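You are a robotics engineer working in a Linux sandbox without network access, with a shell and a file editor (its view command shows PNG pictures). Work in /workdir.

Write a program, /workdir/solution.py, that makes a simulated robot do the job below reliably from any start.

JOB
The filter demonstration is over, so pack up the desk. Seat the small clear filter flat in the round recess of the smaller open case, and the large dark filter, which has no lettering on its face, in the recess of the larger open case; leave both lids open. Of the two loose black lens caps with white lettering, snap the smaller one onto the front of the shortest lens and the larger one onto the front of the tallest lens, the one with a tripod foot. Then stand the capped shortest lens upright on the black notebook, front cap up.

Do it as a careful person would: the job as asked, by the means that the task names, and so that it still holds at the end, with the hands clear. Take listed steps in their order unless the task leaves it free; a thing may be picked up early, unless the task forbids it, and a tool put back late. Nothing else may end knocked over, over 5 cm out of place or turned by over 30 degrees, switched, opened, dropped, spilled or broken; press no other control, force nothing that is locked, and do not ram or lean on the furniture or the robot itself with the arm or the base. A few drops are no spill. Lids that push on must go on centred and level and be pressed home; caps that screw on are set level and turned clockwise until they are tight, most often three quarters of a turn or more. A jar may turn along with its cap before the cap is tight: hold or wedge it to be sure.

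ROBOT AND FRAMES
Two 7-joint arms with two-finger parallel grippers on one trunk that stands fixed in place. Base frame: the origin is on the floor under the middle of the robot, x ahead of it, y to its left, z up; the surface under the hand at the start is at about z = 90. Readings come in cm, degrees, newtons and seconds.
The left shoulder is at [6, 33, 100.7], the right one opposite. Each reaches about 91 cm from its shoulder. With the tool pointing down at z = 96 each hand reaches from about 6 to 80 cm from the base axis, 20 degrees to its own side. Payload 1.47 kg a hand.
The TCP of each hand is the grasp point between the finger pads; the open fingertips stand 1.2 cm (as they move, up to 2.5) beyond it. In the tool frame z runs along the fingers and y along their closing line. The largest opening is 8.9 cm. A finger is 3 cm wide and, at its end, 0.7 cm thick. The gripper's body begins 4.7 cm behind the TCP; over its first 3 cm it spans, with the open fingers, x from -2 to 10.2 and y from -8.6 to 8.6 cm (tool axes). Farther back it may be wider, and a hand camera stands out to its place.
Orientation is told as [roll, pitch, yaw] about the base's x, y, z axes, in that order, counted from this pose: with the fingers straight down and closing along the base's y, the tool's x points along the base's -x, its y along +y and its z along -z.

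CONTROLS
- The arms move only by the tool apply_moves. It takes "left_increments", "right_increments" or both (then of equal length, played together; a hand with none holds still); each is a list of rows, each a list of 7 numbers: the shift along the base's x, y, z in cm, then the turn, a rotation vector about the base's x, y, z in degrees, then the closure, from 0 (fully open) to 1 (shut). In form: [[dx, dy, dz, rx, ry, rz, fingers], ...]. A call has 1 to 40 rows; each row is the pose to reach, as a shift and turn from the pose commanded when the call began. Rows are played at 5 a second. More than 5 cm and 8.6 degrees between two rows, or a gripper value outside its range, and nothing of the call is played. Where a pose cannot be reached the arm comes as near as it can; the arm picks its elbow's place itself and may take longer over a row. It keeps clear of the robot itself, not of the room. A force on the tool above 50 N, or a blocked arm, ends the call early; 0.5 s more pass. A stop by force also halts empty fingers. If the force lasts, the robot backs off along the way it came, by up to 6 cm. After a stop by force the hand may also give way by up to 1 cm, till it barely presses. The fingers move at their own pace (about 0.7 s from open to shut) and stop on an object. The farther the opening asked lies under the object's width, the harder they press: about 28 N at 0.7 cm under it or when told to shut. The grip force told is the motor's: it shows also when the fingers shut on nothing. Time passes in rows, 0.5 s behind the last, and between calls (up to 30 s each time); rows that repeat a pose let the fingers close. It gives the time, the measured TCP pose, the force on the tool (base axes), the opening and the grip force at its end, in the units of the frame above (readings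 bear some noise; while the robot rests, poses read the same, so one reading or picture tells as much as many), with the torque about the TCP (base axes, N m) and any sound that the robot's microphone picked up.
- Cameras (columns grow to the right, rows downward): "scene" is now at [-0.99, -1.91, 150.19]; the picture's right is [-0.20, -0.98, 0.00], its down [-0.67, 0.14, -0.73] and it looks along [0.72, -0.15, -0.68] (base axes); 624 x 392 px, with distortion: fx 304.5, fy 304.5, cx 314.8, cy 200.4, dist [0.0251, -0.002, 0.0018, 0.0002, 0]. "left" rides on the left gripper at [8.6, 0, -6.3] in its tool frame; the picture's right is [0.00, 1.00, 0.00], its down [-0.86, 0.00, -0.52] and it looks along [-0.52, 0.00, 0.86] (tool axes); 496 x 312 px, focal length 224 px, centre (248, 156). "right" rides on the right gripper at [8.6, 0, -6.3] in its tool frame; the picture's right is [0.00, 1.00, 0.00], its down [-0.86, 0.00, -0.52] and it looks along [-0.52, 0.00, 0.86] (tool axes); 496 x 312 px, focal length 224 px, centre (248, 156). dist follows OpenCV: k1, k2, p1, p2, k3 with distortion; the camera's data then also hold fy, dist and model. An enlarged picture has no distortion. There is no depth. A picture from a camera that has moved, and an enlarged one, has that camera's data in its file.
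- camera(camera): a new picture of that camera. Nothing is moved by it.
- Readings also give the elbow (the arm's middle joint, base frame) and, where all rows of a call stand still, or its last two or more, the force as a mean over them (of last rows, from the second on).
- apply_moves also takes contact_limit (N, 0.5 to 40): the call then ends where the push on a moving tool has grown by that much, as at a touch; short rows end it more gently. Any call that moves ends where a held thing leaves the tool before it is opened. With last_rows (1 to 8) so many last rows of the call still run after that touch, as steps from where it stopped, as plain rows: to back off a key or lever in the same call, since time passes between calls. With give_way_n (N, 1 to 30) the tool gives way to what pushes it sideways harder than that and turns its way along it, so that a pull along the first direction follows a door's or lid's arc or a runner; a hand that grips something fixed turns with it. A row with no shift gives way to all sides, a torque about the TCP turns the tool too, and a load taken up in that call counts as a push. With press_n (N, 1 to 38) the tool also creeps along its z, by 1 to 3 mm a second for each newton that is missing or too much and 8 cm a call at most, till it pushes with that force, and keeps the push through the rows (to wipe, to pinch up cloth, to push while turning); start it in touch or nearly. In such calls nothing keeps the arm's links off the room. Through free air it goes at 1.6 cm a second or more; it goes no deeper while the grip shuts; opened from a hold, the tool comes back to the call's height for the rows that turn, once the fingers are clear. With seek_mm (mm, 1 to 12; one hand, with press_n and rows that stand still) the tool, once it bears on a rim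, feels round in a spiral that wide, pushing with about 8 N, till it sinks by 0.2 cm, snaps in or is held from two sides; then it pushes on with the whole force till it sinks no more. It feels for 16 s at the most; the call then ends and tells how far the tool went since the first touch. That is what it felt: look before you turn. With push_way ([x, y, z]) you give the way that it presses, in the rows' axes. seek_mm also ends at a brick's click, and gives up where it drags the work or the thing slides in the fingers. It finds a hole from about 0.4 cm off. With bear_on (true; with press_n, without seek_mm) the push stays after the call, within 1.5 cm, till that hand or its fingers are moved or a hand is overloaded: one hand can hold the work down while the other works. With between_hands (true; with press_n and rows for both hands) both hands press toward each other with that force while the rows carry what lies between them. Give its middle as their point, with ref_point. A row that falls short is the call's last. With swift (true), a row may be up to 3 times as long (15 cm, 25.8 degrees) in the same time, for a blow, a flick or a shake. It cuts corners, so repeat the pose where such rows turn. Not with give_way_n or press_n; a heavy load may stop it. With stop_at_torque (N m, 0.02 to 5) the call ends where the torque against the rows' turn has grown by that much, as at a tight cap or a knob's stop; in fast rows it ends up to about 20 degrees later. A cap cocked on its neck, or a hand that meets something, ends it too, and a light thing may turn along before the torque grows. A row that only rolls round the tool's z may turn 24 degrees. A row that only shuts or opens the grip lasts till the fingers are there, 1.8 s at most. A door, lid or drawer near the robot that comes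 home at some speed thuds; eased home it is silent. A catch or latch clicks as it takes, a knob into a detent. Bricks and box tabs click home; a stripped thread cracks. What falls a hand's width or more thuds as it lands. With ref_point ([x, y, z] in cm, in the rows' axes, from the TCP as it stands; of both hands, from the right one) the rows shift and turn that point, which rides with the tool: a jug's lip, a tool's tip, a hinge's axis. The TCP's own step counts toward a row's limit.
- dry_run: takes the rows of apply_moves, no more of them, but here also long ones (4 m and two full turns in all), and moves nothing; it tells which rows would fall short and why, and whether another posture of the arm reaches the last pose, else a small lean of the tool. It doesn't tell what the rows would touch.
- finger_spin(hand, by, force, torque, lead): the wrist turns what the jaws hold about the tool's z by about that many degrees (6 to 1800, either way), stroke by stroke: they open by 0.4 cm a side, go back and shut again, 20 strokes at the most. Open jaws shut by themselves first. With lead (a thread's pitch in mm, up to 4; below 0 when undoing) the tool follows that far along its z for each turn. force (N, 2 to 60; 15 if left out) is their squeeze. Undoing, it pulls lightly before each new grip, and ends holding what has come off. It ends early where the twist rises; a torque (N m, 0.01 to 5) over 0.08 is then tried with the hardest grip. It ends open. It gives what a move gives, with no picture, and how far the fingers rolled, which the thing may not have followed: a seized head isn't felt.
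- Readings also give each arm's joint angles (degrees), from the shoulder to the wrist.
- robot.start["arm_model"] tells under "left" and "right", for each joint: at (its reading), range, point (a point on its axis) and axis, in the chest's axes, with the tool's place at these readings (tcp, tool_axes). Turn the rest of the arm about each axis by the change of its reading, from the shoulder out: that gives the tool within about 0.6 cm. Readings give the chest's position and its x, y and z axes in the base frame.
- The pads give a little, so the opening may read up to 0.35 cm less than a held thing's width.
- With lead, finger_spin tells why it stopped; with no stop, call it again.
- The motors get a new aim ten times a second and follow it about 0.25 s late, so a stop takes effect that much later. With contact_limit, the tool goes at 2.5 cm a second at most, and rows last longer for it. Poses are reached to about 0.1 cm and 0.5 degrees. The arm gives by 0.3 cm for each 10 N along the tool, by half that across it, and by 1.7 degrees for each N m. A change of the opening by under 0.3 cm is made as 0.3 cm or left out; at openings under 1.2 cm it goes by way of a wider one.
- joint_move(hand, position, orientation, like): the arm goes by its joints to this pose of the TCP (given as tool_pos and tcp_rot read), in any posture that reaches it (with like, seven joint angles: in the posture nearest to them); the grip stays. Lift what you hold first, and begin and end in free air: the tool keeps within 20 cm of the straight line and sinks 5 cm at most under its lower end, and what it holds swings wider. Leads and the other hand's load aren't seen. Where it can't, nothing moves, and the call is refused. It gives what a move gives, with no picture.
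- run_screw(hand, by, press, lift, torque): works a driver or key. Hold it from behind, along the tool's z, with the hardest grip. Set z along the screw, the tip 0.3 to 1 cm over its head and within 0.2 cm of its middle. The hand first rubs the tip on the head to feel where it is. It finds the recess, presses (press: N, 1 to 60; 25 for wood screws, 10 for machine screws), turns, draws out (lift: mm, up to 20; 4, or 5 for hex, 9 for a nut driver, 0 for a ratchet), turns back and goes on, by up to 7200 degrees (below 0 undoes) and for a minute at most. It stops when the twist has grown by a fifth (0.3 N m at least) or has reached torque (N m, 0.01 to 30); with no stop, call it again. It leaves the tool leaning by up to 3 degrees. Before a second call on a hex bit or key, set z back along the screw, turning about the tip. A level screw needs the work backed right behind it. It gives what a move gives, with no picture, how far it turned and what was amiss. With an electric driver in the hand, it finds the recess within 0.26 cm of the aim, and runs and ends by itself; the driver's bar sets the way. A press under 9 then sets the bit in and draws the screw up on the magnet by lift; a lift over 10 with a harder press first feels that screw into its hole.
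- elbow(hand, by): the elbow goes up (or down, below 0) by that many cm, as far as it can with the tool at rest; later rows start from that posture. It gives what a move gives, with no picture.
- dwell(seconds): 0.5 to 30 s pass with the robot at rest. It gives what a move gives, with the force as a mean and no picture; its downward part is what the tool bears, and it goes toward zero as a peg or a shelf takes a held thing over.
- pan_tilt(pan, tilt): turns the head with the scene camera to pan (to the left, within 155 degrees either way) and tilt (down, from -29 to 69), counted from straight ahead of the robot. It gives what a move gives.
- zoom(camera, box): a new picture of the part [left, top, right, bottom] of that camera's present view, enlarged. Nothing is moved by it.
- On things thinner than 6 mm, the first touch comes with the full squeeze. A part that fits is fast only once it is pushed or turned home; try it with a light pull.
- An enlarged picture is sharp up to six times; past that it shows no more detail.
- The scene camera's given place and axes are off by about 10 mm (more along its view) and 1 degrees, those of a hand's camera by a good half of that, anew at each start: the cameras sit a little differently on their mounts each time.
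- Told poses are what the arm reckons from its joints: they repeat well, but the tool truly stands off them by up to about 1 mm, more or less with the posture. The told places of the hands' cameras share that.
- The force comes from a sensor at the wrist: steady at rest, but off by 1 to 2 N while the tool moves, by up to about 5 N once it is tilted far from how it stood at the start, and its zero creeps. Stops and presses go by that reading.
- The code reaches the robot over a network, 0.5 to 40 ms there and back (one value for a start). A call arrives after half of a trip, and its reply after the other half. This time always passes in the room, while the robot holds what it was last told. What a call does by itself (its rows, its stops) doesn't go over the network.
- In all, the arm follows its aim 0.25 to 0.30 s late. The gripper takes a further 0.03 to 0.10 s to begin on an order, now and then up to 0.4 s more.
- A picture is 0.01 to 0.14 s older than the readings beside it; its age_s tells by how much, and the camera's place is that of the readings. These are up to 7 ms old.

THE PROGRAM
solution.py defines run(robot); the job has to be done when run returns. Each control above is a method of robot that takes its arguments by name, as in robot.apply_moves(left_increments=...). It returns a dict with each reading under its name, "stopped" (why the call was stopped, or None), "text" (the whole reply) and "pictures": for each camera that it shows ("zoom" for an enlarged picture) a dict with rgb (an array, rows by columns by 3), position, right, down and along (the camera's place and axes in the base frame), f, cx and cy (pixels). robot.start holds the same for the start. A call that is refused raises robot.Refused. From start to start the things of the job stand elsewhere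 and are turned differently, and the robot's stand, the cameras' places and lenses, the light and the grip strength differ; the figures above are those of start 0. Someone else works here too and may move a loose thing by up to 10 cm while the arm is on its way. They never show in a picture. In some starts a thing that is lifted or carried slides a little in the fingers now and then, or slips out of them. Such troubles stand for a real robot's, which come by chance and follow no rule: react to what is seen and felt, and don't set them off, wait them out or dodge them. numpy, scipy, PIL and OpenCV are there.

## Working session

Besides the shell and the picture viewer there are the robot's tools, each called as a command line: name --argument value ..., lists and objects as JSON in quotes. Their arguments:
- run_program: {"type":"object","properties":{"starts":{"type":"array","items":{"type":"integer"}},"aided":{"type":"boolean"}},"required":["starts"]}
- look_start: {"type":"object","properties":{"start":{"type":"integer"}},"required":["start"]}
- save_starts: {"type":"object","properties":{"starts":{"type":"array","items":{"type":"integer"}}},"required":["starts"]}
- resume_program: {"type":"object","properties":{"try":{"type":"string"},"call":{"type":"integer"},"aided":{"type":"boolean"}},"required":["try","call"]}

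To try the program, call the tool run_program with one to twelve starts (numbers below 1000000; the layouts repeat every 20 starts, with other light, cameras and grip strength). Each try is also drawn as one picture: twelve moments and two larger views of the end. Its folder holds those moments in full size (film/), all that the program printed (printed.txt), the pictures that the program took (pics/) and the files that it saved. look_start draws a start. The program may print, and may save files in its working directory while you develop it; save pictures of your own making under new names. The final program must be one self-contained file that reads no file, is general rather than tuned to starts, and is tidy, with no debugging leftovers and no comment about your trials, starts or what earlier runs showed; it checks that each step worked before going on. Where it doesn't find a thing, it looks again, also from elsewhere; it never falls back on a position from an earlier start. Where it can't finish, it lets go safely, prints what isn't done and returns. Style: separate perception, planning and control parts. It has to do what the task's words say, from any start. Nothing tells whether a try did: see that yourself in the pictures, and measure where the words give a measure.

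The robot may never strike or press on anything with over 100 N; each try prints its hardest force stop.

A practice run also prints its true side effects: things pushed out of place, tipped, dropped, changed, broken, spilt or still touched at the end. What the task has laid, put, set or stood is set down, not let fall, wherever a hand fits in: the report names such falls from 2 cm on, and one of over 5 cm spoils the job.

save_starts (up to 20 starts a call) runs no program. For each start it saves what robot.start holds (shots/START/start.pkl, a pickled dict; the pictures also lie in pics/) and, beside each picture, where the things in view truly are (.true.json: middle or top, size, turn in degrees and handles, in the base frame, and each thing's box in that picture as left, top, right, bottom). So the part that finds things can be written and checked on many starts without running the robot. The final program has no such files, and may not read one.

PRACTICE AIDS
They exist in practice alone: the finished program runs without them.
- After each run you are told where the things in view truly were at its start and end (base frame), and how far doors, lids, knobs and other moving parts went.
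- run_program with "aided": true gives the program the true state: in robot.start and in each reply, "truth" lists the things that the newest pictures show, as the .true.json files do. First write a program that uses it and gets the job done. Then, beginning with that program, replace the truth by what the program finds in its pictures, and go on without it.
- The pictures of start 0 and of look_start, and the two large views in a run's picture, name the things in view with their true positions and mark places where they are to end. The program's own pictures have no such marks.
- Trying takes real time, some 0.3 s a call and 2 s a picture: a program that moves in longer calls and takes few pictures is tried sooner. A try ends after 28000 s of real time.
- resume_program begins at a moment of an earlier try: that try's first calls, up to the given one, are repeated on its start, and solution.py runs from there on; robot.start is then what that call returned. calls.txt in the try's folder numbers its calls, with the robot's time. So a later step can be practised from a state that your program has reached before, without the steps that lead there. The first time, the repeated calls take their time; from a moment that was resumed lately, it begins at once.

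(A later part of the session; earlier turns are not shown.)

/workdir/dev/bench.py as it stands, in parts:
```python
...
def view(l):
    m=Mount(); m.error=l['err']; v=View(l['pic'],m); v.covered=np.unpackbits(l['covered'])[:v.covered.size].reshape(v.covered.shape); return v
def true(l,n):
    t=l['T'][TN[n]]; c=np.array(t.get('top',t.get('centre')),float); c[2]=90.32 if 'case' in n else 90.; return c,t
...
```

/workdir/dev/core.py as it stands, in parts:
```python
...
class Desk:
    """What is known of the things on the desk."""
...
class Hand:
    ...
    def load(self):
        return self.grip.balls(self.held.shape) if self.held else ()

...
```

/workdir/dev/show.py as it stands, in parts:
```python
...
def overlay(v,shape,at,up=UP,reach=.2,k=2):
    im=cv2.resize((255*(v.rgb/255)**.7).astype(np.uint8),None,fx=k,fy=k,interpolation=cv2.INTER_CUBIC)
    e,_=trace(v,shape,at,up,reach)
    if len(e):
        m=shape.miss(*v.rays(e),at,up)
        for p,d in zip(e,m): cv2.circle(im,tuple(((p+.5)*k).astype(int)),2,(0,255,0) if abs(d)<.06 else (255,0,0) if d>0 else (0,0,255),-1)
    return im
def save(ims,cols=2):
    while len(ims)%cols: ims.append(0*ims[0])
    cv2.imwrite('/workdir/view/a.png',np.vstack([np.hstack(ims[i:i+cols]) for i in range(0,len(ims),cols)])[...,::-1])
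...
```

```bash
cd /workdir/dev; grep -v "seen.*[0-9] $" ../runs/017_start24/trace.txt | grep -v " go " | head -50 | cut -c1-170; python3 - <<'E'
from bench import *
L=load('017'); D=Desk()
ims=[overlay(view(L[i-1]),D[n].shape,true(L[i-1],n)[0]) for i,n in((13,'small cap'),(14,'small cap'),(10,'short lens'),(11,'short lens'))]
save(ims)
E
```

```text
7s #1 seen notebook 1.00 [ 47.49 -38.37  90.  ] 86 MOVED
7s #1 seen tall lens 0.93 [47.81 20.72 90.  ] 276 MOVED
7s #1 seen large case 1.00 [49.87 -7.52 90.32] 0 MOVED
7s #1 seen small case 1.00 [66.77  1.57 90.32] 38 MOVED
7s #1 seen short lens 1.00 [ 43.88 -20.63  90.  ] 0 MOVED
7s #1 seen large cap 1.00 [33.61 20.56 90.  ] 0 MOVED
7s #1 seen dark filter 1.00 [34.74 -7.53 90.  ] 0 MOVED
7s #1 seen small cap 1.00 [ 32.7 -23.6  90. ] 0 MOVED
7s #1 seen clear filter 1.00 [42.95  5.04 90.  ] 0 MOVED
19s #2 settled 0 [ 0.02 -0.02  0.01]
29s #2 desk height 89.98
35s #3 recognise large case [49.18 -7.97 90.32] 0.96 1.00
37s #4 recognise large case [49.16 -7.92 90.32] 0.95 1.00
41s #5 recognise large case [49.2  -7.8  90.43] 1.00 1.00
43s #6 recognise large case [49.19 -7.87 90.45] 1.00 1.00
48s #7 recognise large case [48.83 -7.86 90.47] 0.89 1.00
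49s #8 recognise large case [48.91 -7.87 90.47] 0.96 1.00
49s #8 mount [-0.096 -0.05   0.217 -0.007  0.006  0.002] large case [true [49.  -8.  90.3] t0 z90.0] (0.04,0.06,90.30 t0.1 s0.96 v1.00)
62s #10 recognise short lens [ 43.33 -21.58  89.76] 0.70 1.00
66s #11 recognise short lens [ 42.76 -20.62  89.43] 0.76 1.00
66s #11 measured short lens [true [ 43.  -21.   93.6] t0 z90.8] (-0.39,0.19,89.63 t3.8 s0.29 v1.00) (0.03,0.03,89.97 t0.0 s0.58 v1.00)
77s #13 recognise small cap [ 32.62 -24.12  91.24] 0.91 1.00
82s #14 recognise small cap [ 32.29 -23.22  91.01] 0.72 1.00
82s #14 measured small cap [true [ 32.  -24.   90.4] t0 z90.0] (0.26,0.57,90.68 t25.8 s0.36 v1.00) (0.30,0.29,89.98 t0.0 s0.28 v1.00)
92s #16 recognise short lens [ 43.43 -21.46  89.75] 0.65 1.00
97s #17 recognise short lens [ 42.77 -20.6   89.46] 0.78 1.00
97s #17 measured short lens [true [ 43.  -21.   93.6] t0 z90.8] (-0.41,0.06,89.76 t4.8 s0.32 v1.00) (0.05,0.03,89.97 t0.0 s0.61 v1.00)
108s #19 recognise small cap [ 32.68 -24.03  91.49] 0.91 1.00
112s #20 recognise small cap [ 32.31 -23.24  91.06] 0.74 1.00
112s #20 measured small cap [true [ 32.  -24.   90.4] t0 z90.0] (0.30,0.64,90.87 t28.7 s0.36 v1.00) (0.37,0.54,89.98 t0.0 s0.28 v1.00)
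123s #22 recognise short lens [ 42.66 -20.6   89.52] 0.79 1.00
128s #23 recognise short lens [ 42.92 -21.3   89.12] 0.53 1.00
128s #23 measured short lens [true [ 43.  -21.   93.6] t0 z90.8] (-0.33,-0.08,89.89 t4.7 s0.61 v1.00) (0.03,0.04,89.97 t0.0 s0.61 v1.00)
138s #25 recognise small cap [ 32.66 -24.05  91.51] 0.92 1.00
143s #26 recognise small cap [ 32.29 -23.22  91.05] 0.78 1.00
143s #26 measured small cap [true [ 32.  -24.   90.4] t0 z90.0] (0.29,0.67,90.86 t29.3 s0.36 v1.00) (0.35,0.51,89.98 t0.0 s0.23 v1.00)
160s #28 recognise large case [48.14 -7.9  90.39] 1.00 1.00
161s #29 recognise large case [48.27 -7.74 90.15] 0.86 1.00
166s #30 recognise large case [49.33 -8.7  90.38] 1.00 1.00
168s #31 recognise large case [49.37 -8.68 90.35] 0.96 1.00
172s #32 recognise large case [49.43 -7.27 90.38] 1.00 1.00
174s #33 recognise large case [49.39 -7.27 90.34] 1.00 1.00
174s #33 mount [-0.159  0.676  0.468  0.002 -0.005 -0.002] large case [true [49.  -8.  90.3] t0 z90.0] (-0.03,0.03,90.30 t0.2 s1.00 v1.00)
186s #35 recognise tall lens [46.63 21.59 89.96] 0.87 1.00
190s #36 recognise tall lens [46.24 20.18 90.  ] 0.79 1.00
190s #36 measured tall lens [true [ 47.   20.  101.5] t0 z90.8] (-0.73,0.28,89.98 t2.1 s0.76 v1.00) (-0.04,-0.00,89.98 t0.0 s0.79 v1.00)
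200s #38 recognise large cap [32.94 20.05 89.86] 0.89 1.00
206s #39 recognise large cap [32.95 20.03 89.97] 1.00 1.00
206s #39 measured large cap [true [33.  20.  90.4] t0 z90.0] (-0.05,0.03,89.95 t1.5 s0.89 v1.00) (-0.03,0.03,89.96 t0.0 s0.89 v1.00)
206s #39 plan left (merit 4.29 yaw 134 lean 0)
```

View /workdir/view/a.png

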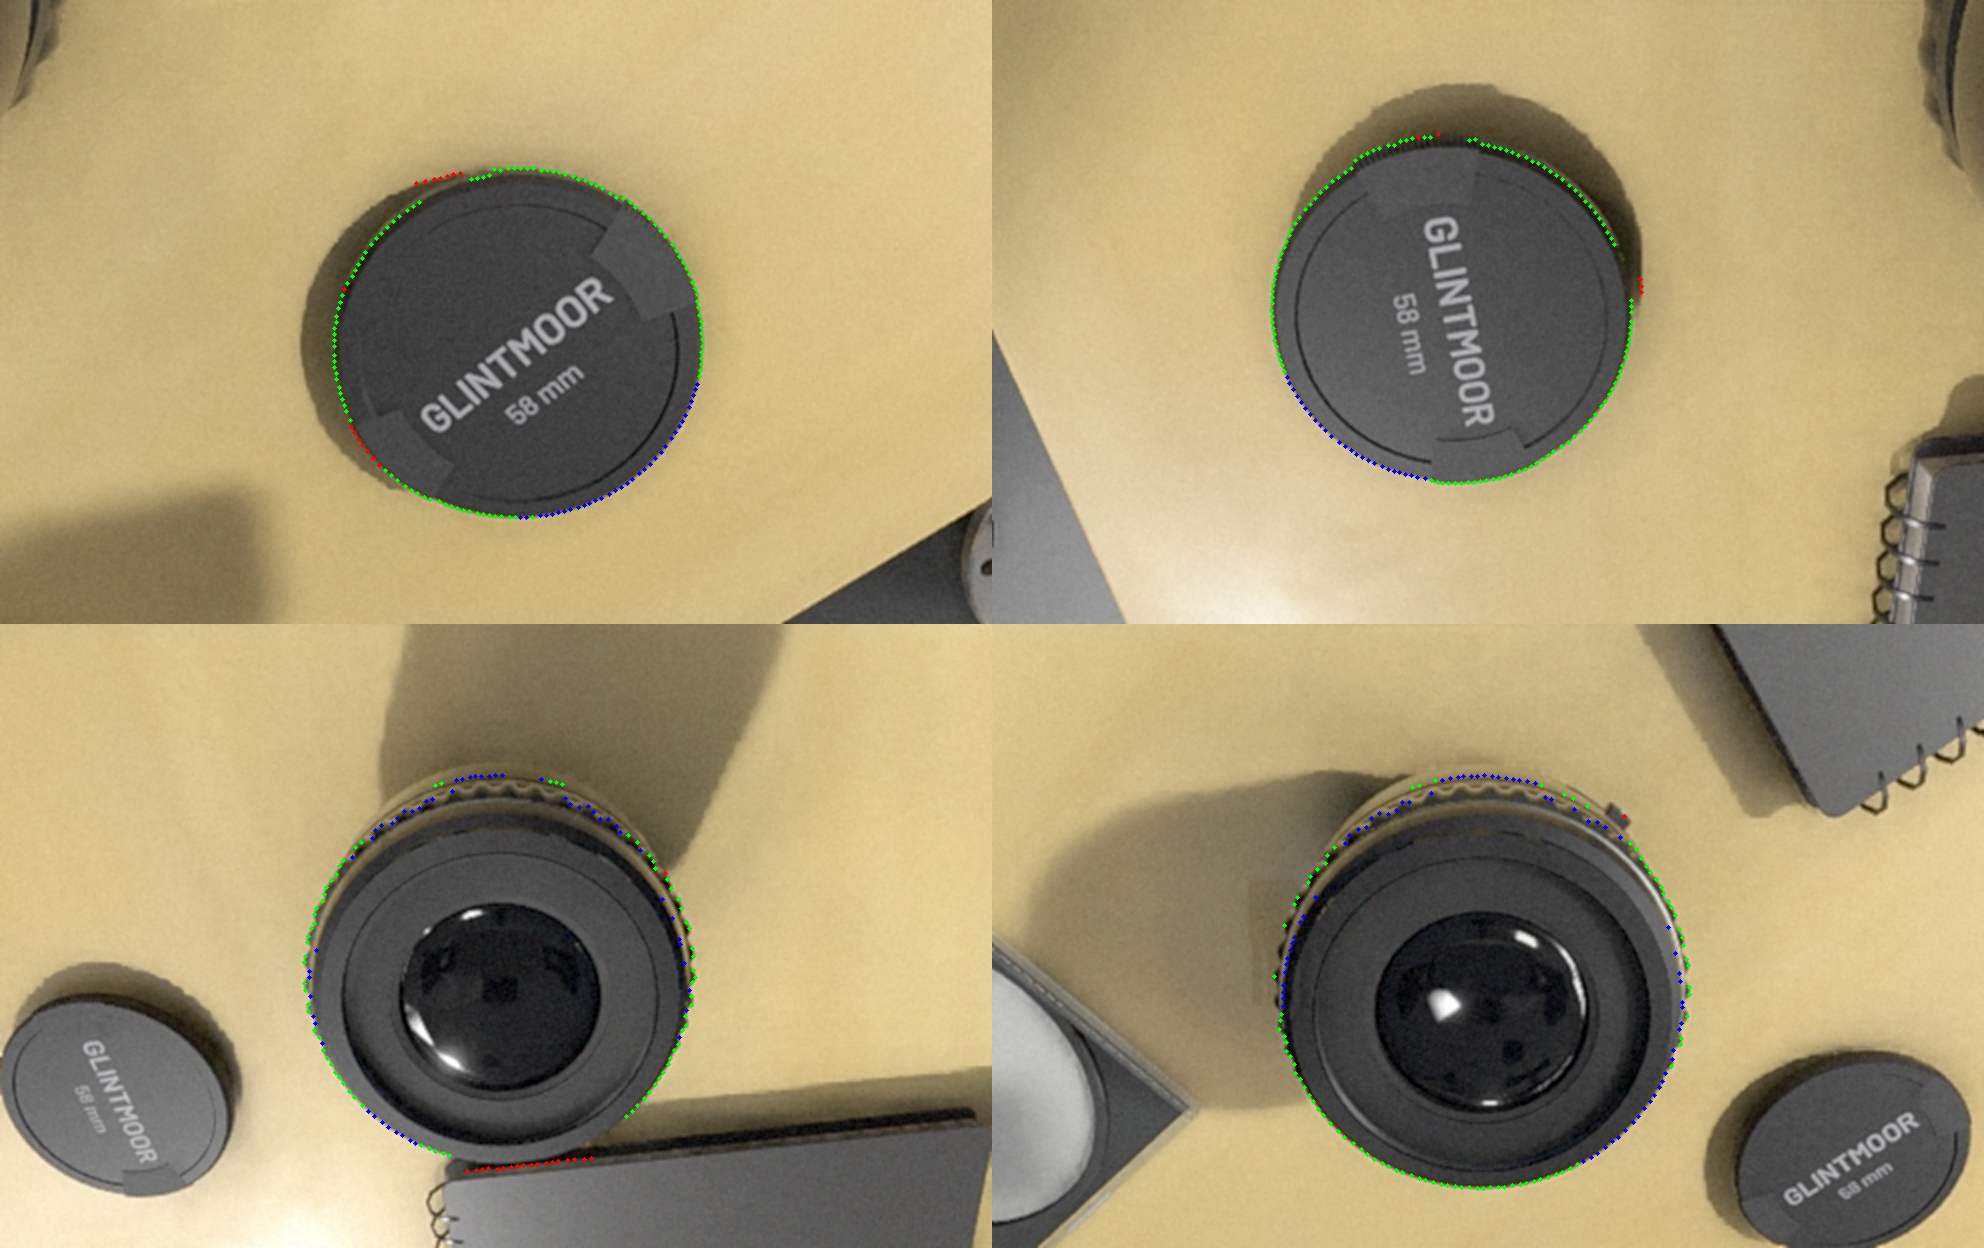

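```bash
cd /workdir; ls; ls src dev; wc -l src/*.py; cat dev/build.sh; cat src/a_head.py src/b1_views.py
```

```text
dev
pics
runs
shots
solution.py
src
start0
view
dev:
__pycache__
aid.py
bench.py
build.sh
core.py
data.py
det.pkl
det.py
det2.py
det3.py
dims.py
dims2.py
dims3.py
exp.py
feas.py
final.py
kin0.py
montage.py
mount0.pkl
ortho.py
sheet.py
show.py
trace_run.py
truth.pkl
xlib.py

src:
a_head.py
b1_views.py
b2_things.py
c_plan.py
d_control.py
e_hand.py
f_job.py
  109 src/a_head.py
  200 src/b1_views.py
  423 src/b2_things.py
  369 src/c_plan.py
  161 src/d_control.py
  251 src/e_hand.py
  139 src/f_job.py
 1652 total
#!/bin/bash
# dev/core.py keeps the trace lines; dev/final.py is the file without them
cd /workdir; python3 - <<'PY'
import glob,re
parts=[open(f).read().strip('\n') for f in sorted(glob.glob('src/*.py'))]
text='\n\n\n'.join(parts)+'\n'
open('dev/core.py','w').write(text+'\n\ndef note(*a, level=0):\n    NOTE[0](*a, level=level)\nNOTE=[lambda *a,level=0: None]\n')
open('dev/final.py','w').write(''.join(l for l in text.splitlines(True) if not re.match(r'\s*note\(',l)))
PY
"""Pack up the desk after a filter demonstration.

Seats both filters in their open cases, snaps both front caps on and stands the capped short
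lens on the notebook.  Lengths are in cm, angles in degrees, forces in N, all in the base frame.

Parts: geometry, perception (pictures -> poses), planning (poses -> clear paths),
control (paths -> robot calls) and the job, which checks each step before it takes the next.
"""
from dataclasses import dataclass, field, replace
from itertools import islice, product

import cv2
import numpy as np
from scipy.ndimage import gaussian_filter1d, maximum_filter
from scipy.optimize import least_squares
from scipy.spatial.transform import Rotation

# ======================================================================================
# Geometry
# ======================================================================================

UP = np.array([0.0, 0.0, 1.0])
TOOL_DOWN = np.diag([-1.0, 1.0, -1.0])
FULL_GAP = 8.9


def norm(v):
    return float(np.linalg.norm(v))


def unit(v):
    return np.asarray(v, float) / norm(v)


def heading(degrees):
    return np.array([np.cos(np.radians(degrees)), np.sin(np.radians(degrees)), 0.0])


def bearing(v):
    return float(np.degrees(np.arctan2(v[1], v[0])))


def wrapped(degrees, period=360.0):
    return (degrees + period / 2) % period - period / 2


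def flat(v):
    return np.array([v[0], v[1], 0.0])


def skew(v):
    return np.array([[0, -v[2], v[1]], [v[2], 0, -v[0]], [-v[1], v[0], 0]])


def about(axis, degrees):
    k, a = skew(axis), np.radians(degrees)
    return np.eye(3) + np.sin(a) * k + (1 - np.cos(a)) * k @ k


def leaning(up):
    """The shortest turn that takes the vertical to the direction up."""
    k = skew([-up[1], up[0], 0.0])
    return np.eye(3) + k + k @ k / (1 + up[2])


def tilt_of(up):
    return float(np.degrees(np.arccos(np.clip(up[2], -1, 1))))


def tip_reach(gap):
    """How far the fingertips stand beyond the TCP; their linkage swings on 5.5 cm arms."""
    return float(np.sqrt(5.5 ** 2 - (gap / 2 - 0.9) ** 2) - 2.97)


@dataclass(frozen=True)
class Pose:
    """A tool pose.  The yaw is not wrapped, so it also tells the way round; up is minus the tool's z."""
    at: np.ndarray
    yaw: float
    up: np.ndarray = field(default_factory=UP.copy)

    @property
    def axes(self):
        return leaning(self.up) @ about(UP, self.yaw) @ TOOL_DOWN

    def raised(self, height):
        return replace(self, at=self.at + height * self.up)

    def shifted(self, by):
        return replace(self, at=self.at + by)

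    def at_height(self, z):
        return replace(self, at=np.array([self.at[0], self.at[1], z]))

    def towards(self, other, share):
        return Pose(self.at + share * (other.at - self.at), self.yaw + share * (other.yaw - self.yaw),
                    unit(self.up + share * (other.up - self.up)))


def between(start, waypoints, step=4.0, turn=7.5):
    """Evenly spaced poses from start (left out) through the waypoints."""
    poses = []
    for goal in waypoints:
        swing = abs(goal.yaw - start.yaw) + np.degrees(norm(goal.up - start.up))
        count = int(np.ceil(max(norm(goal.at - start.at) / step, swing / turn, 1e-6)))
        poses += [start.towards(goal, k / count) for k in range(1, count + 1)]
        start = goal
    return poses

# ======================================================================================
# Perception: pictures
# ======================================================================================

class Mount:
    """How a camera truly sits against its told place: a shift (cm) and a turn (rad) in its own axes."""

    def __init__(self):
        self.error = np.zeros(6)


class View:
    """A picture without distortion, and its camera."""

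    def __init__(self, picture, mount):
        self.rgb = np.asarray(picture["rgb"], np.float32)
        self.size = self.rgb.shape[1::-1]
        self.f, self.centre = float(picture["f"]), np.array([picture["cx"], picture["cy"]], float) - 0.5
        self.told_at = np.array(picture["position"], float)
        u, _, v = np.linalg.svd(np.array([picture["right"], picture["down"], picture["along"]], float).T)
        self.told_axes, self.mount = u @ v, mount
        self.covered = np.zeros(self.rgb.shape[:2], np.uint8)

    def frame(self, error=None):
        error = self.mount.error if error is None else error
        return self.told_at + self.told_axes @ error[:3], self.told_axes @ Rotation.from_rotvec(error[3:]).as_matrix()

    @property
    def at(self):
        return self.frame()[0]

    def depth(self, points):
        at, axes = self.frame()
        return (points - at) @ axes[:, 2]

    def project(self, points):
        at, axes = self.frame()
        local = (points - at) @ axes
        return self.centre + self.f * local[..., :2] / np.maximum(local[..., 2:], 0.5)

    def shows(self, points):
        return bool((np.abs(self.project(points) - self.centre) < self.centre).all())

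    def rays(self, pixels, error=None):
        at, axes = self.frame(error)
        return at, np.concatenate([(pixels - self.centre) / self.f, np.ones_like(pixels[..., :1])], -1) @ axes.T

    def on_plane(self, pixels, z):
        at, rays = self.rays(np.asarray(pixels, float))
        return at + rays * ((z - at[2]) / rays[..., 2:])

    def sample(self, image, pixels, outside=np.nan):
        """Values of an image (of this picture's size) at pixels given as an array [..., n, 2]."""
        grid = np.clip(pixels, -9, 9999).reshape(-1, pixels.shape[-2], 2).astype(np.float32)
        values = [cv2.remap(image, part, None, cv2.INTER_LINEAR, borderMode=cv2.BORDER_CONSTANT,
                            borderValue=(outside,) * 4) for part in np.array_split(grid, len(grid) // 30000 + 1)]
        return np.concatenate(values).reshape(pixels.shape[:-1] + image.shape[2:])

    def hull_mask(self, point_sets):
        """The pixels that the convex hulls of some sets of points take up."""
        mask = np.zeros(self.rgb.shape[:2], np.uint8)
        for points in point_sets:
            points = points[self.depth(points) > 0.5]
            if len(points) > 2:
                pixels = np.clip(self.project(points) * 8, -1e5, 1e5).astype(np.int32)
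                cv2.fillConvexPoly(mask, cv2.convexHull(pixels), 1, shift=3)
        return mask

    def cover(self, point_sets):
        """Marks what is hidden behind the robot or another body."""
        self.covered |= self.hull_mask(point_sets)


def ball_hulls(balls):
    ring = heading_ring(8)
    sphere = np.vstack([ring, ring[:, ::-1], ring[:, [0, 2, 1]]])
    return [ball[:3] + 1.1 * ball[3] * sphere for ball in balls]


def finger_hulls(pose, gap):
    """What the fingers hide, as sets of points."""
    tip = tip_reach(gap)
    return [pose.at + np.array([(x, side * y, z) for x in (-1.75, 1.75) for y in (gap / 2 - 0.2, gap / 2 + thick)
                                for z in (tip - back, tip - 5)]) @ pose.axes.T
            for side in (-1, 1) for thick, back in ((0.95, -0.2), (1.7, 0.8))]


# ======================================================================================
# Perception: fitting round bodies to their outlines
# ======================================================================================

class Shape:
    """A body of revolution, from (height, radius) pairs.  A hollow one is a light patch seen through a dark wall."""

    def __init__(self, profile, hollow=False):
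        self.corners, self.hollow = np.array(profile, float), hollow
        self.profile = np.vstack([np.linspace(a, b, int(abs(b[0] - a[0]) / 0.3) + 2)
                                  for a, b in zip(self.corners, self.corners[1:])])
        self.height, self.radius = self.corners[:, 0].max(), self.corners[:, 1].max()

    def circles(self, at, up=UP, grown=0.0):
        around = heading_ring(72) @ leaning(up).T
        return [at + z * up + (r + grown) * around for z, r in self.corners]

    def hulls(self, at, up=UP, grown=0.0):
        circles = self.circles(at, up, grown)
        return [np.vstack(pair) for pair in zip(circles, circles[1:])]

    def mask(self, view, at, up=UP):
        if self.hollow:
            return np.minimum.reduce([view.hull_mask([circle]) for circle in self.circles(at, up)])
        return view.hull_mask(self.hulls(at, up))

    def miss(self, origin, rays, at, up):
        """How far each ray passes outside the outline."""
        axes = leaning(up)
        origin, rays = (origin - at) @ axes, rays @ axes
        along = (self.profile[:, 0] - origin[2]) / rays[:, 2:]
        beyond = np.hypot(origin[0] + along * rays[:, :1], origin[1] + along * rays[:, 1:2]) - self.profile[:, 1]
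        return beyond.max(1) if self.hollow else beyond.min(1)


def heading_ring(count):
    angles = np.linspace(0, 2 * np.pi, count, endpoint=False)
    return np.column_stack([np.cos(angles), np.sin(angles), np.zeros(count)])


EDGE_POINTS, EDGE_FLOOR, EDGE_STEP = 160, 70.0, 0.15


def trace(view, shape, at, up, reach):
    """Edge pixels within reach (cm) of a body's expected outline, and the number of places that were in view."""
    contours, _ = cv2.findContours(shape.mask(view, at, up), cv2.RETR_EXTERNAL, cv2.CHAIN_APPROX_NONE)
    line = max(contours, key=len)[:, 0].astype(float) if contours else np.empty((0, 2))
    if len(line) < 30:
        return np.empty((0, 2)), 0
    line = gaussian_filter1d(line, max(1.5, len(line) / 200), axis=0, mode="wrap")
    along = np.roll(line, -1, 0) - np.roll(line, 1, 0)
    picked = np.linspace(0, len(line), EDGE_POINTS, endpoint=False).astype(int)
    line, along = line[picked], along[picked] / np.linalg.norm(along[picked], axis=1, keepdims=True)
    lighter = along[:, ::-1] * ([1, -1] if shape.hollow else [-1, 1])

    span = max(1.5, reach * view.f / view.depth(at + shape.height * up))
    offsets = np.arange(-np.ceil(span) - 3, np.ceil(span) + 3.1, 0.5)
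    pixels = line[:, None] + offsets[:, None] * lighter[:, None]
    light = np.where(view.covered > 0, np.nan, view.rgb[..., :2].mean(-1)).astype(np.float32)
    strips = np.mean([view.sample(light, pixels + side * along[:, None]) for side in (-1, 0, 1)], 0)
    seen = ~np.isnan(strips).any(1)
    if not seen.any():
        return np.empty((0, 2)), 0
    line, lighter, strips = line[seen], lighter[seen], gaussian_filter1d(strips[seen], 1.0, axis=1)

    rows = np.arange(len(line))[:, None]
    rise = np.log((strips[:, 6:] + EDGE_FLOOR) / (strips[:, :-6] + EDGE_FLOOR))[:, 3:-3]
    best = (rise * (1 - 0.3 * (offsets[6:-6] / offsets[-7]) ** 2)).argmax(1)
    near = best[:, None] + 6 + np.arange(-4, 5)
    slope = np.maximum(np.gradient(strips, axis=1)[rows, near], 0) ** 2
    found = (slope * offsets[near]).sum(1) / (slope.sum(1) + 1e-9)
    sharp = rise[rows[:, 0], best] > EDGE_STEP
    return (line + found[:, None] * lighter)[sharp], int(seen.sum())


@dataclass(frozen=True)
class Fit:
    """A round body's pose, the share of its outline in view, and the least share of that in any view that fits."""
    at: np.ndarray
    up: np.ndarray
    seen: float = 0.0
    support: float = 0.0


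def fit(shape, views, at, up=UP, height=0.02, tilt=0.05, reaches=(0.6, 0.3, 0.12, 0.08), mount=None):
    """Fits a body to its outlines.  Its height and tilt may be off by about so much; a given mount is fitted too."""
    prior = np.r_[at, up[:2], np.zeros(6 if mount else 0)]
    spread = np.r_[9, 9, height, [np.radians(tilt)] * 2, [0.6] * 3, [0.012] * 3][:len(prior)]
    state = np.r_[at, up[:2], mount.error if mount else []]

    def pose(x):
        return x[:3], np.r_[x[3:5], np.sqrt(max(0.1, 1 - x[3:5] @ x[3:5]))]

    def misses(x):
        return np.concatenate([shape.miss(*view.rays(edge, x[5:] if mount else None), *pose(x))
                               for view, (edge, _) in zip(views, traces)])

    for reach in reaches:
        traces = [trace(view, shape, *pose(state), reach) for view in views]
        if sum(len(edge) for edge, _ in traces) < 20:
            return Fit(at, up)
        for scale in (reach / 2, reach / 4, reach / 6, reach / 6):
            miss = misses(state)
            slopes = np.column_stack([(misses(state + 1e-4 * step) - miss) / 1e-4 for step in np.eye(len(state))])
            weighted = slopes.T / (1 + (miss / scale) ** 2) / max(0.07, reach / 2) ** 2
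            state = state - np.linalg.solve(weighted @ slopes + np.diag(spread ** -2),
                                            weighted @ miss + (state - prior) / spread ** 2)
        if mount:
            mount.error = state[5:]
    seen = np.array([count for _, count in traces])
    close = np.split(np.abs(misses(state)) < max(0.06, reaches[-1] / 2), np.cumsum([len(e) for e, _ in traces])[:-1])
    support = min((part.sum() / count for part, count in zip(close, seen) if count > 20), default=0.0)
    return Fit(*pose(state), seen.mean() / EDGE_POINTS, support)
```

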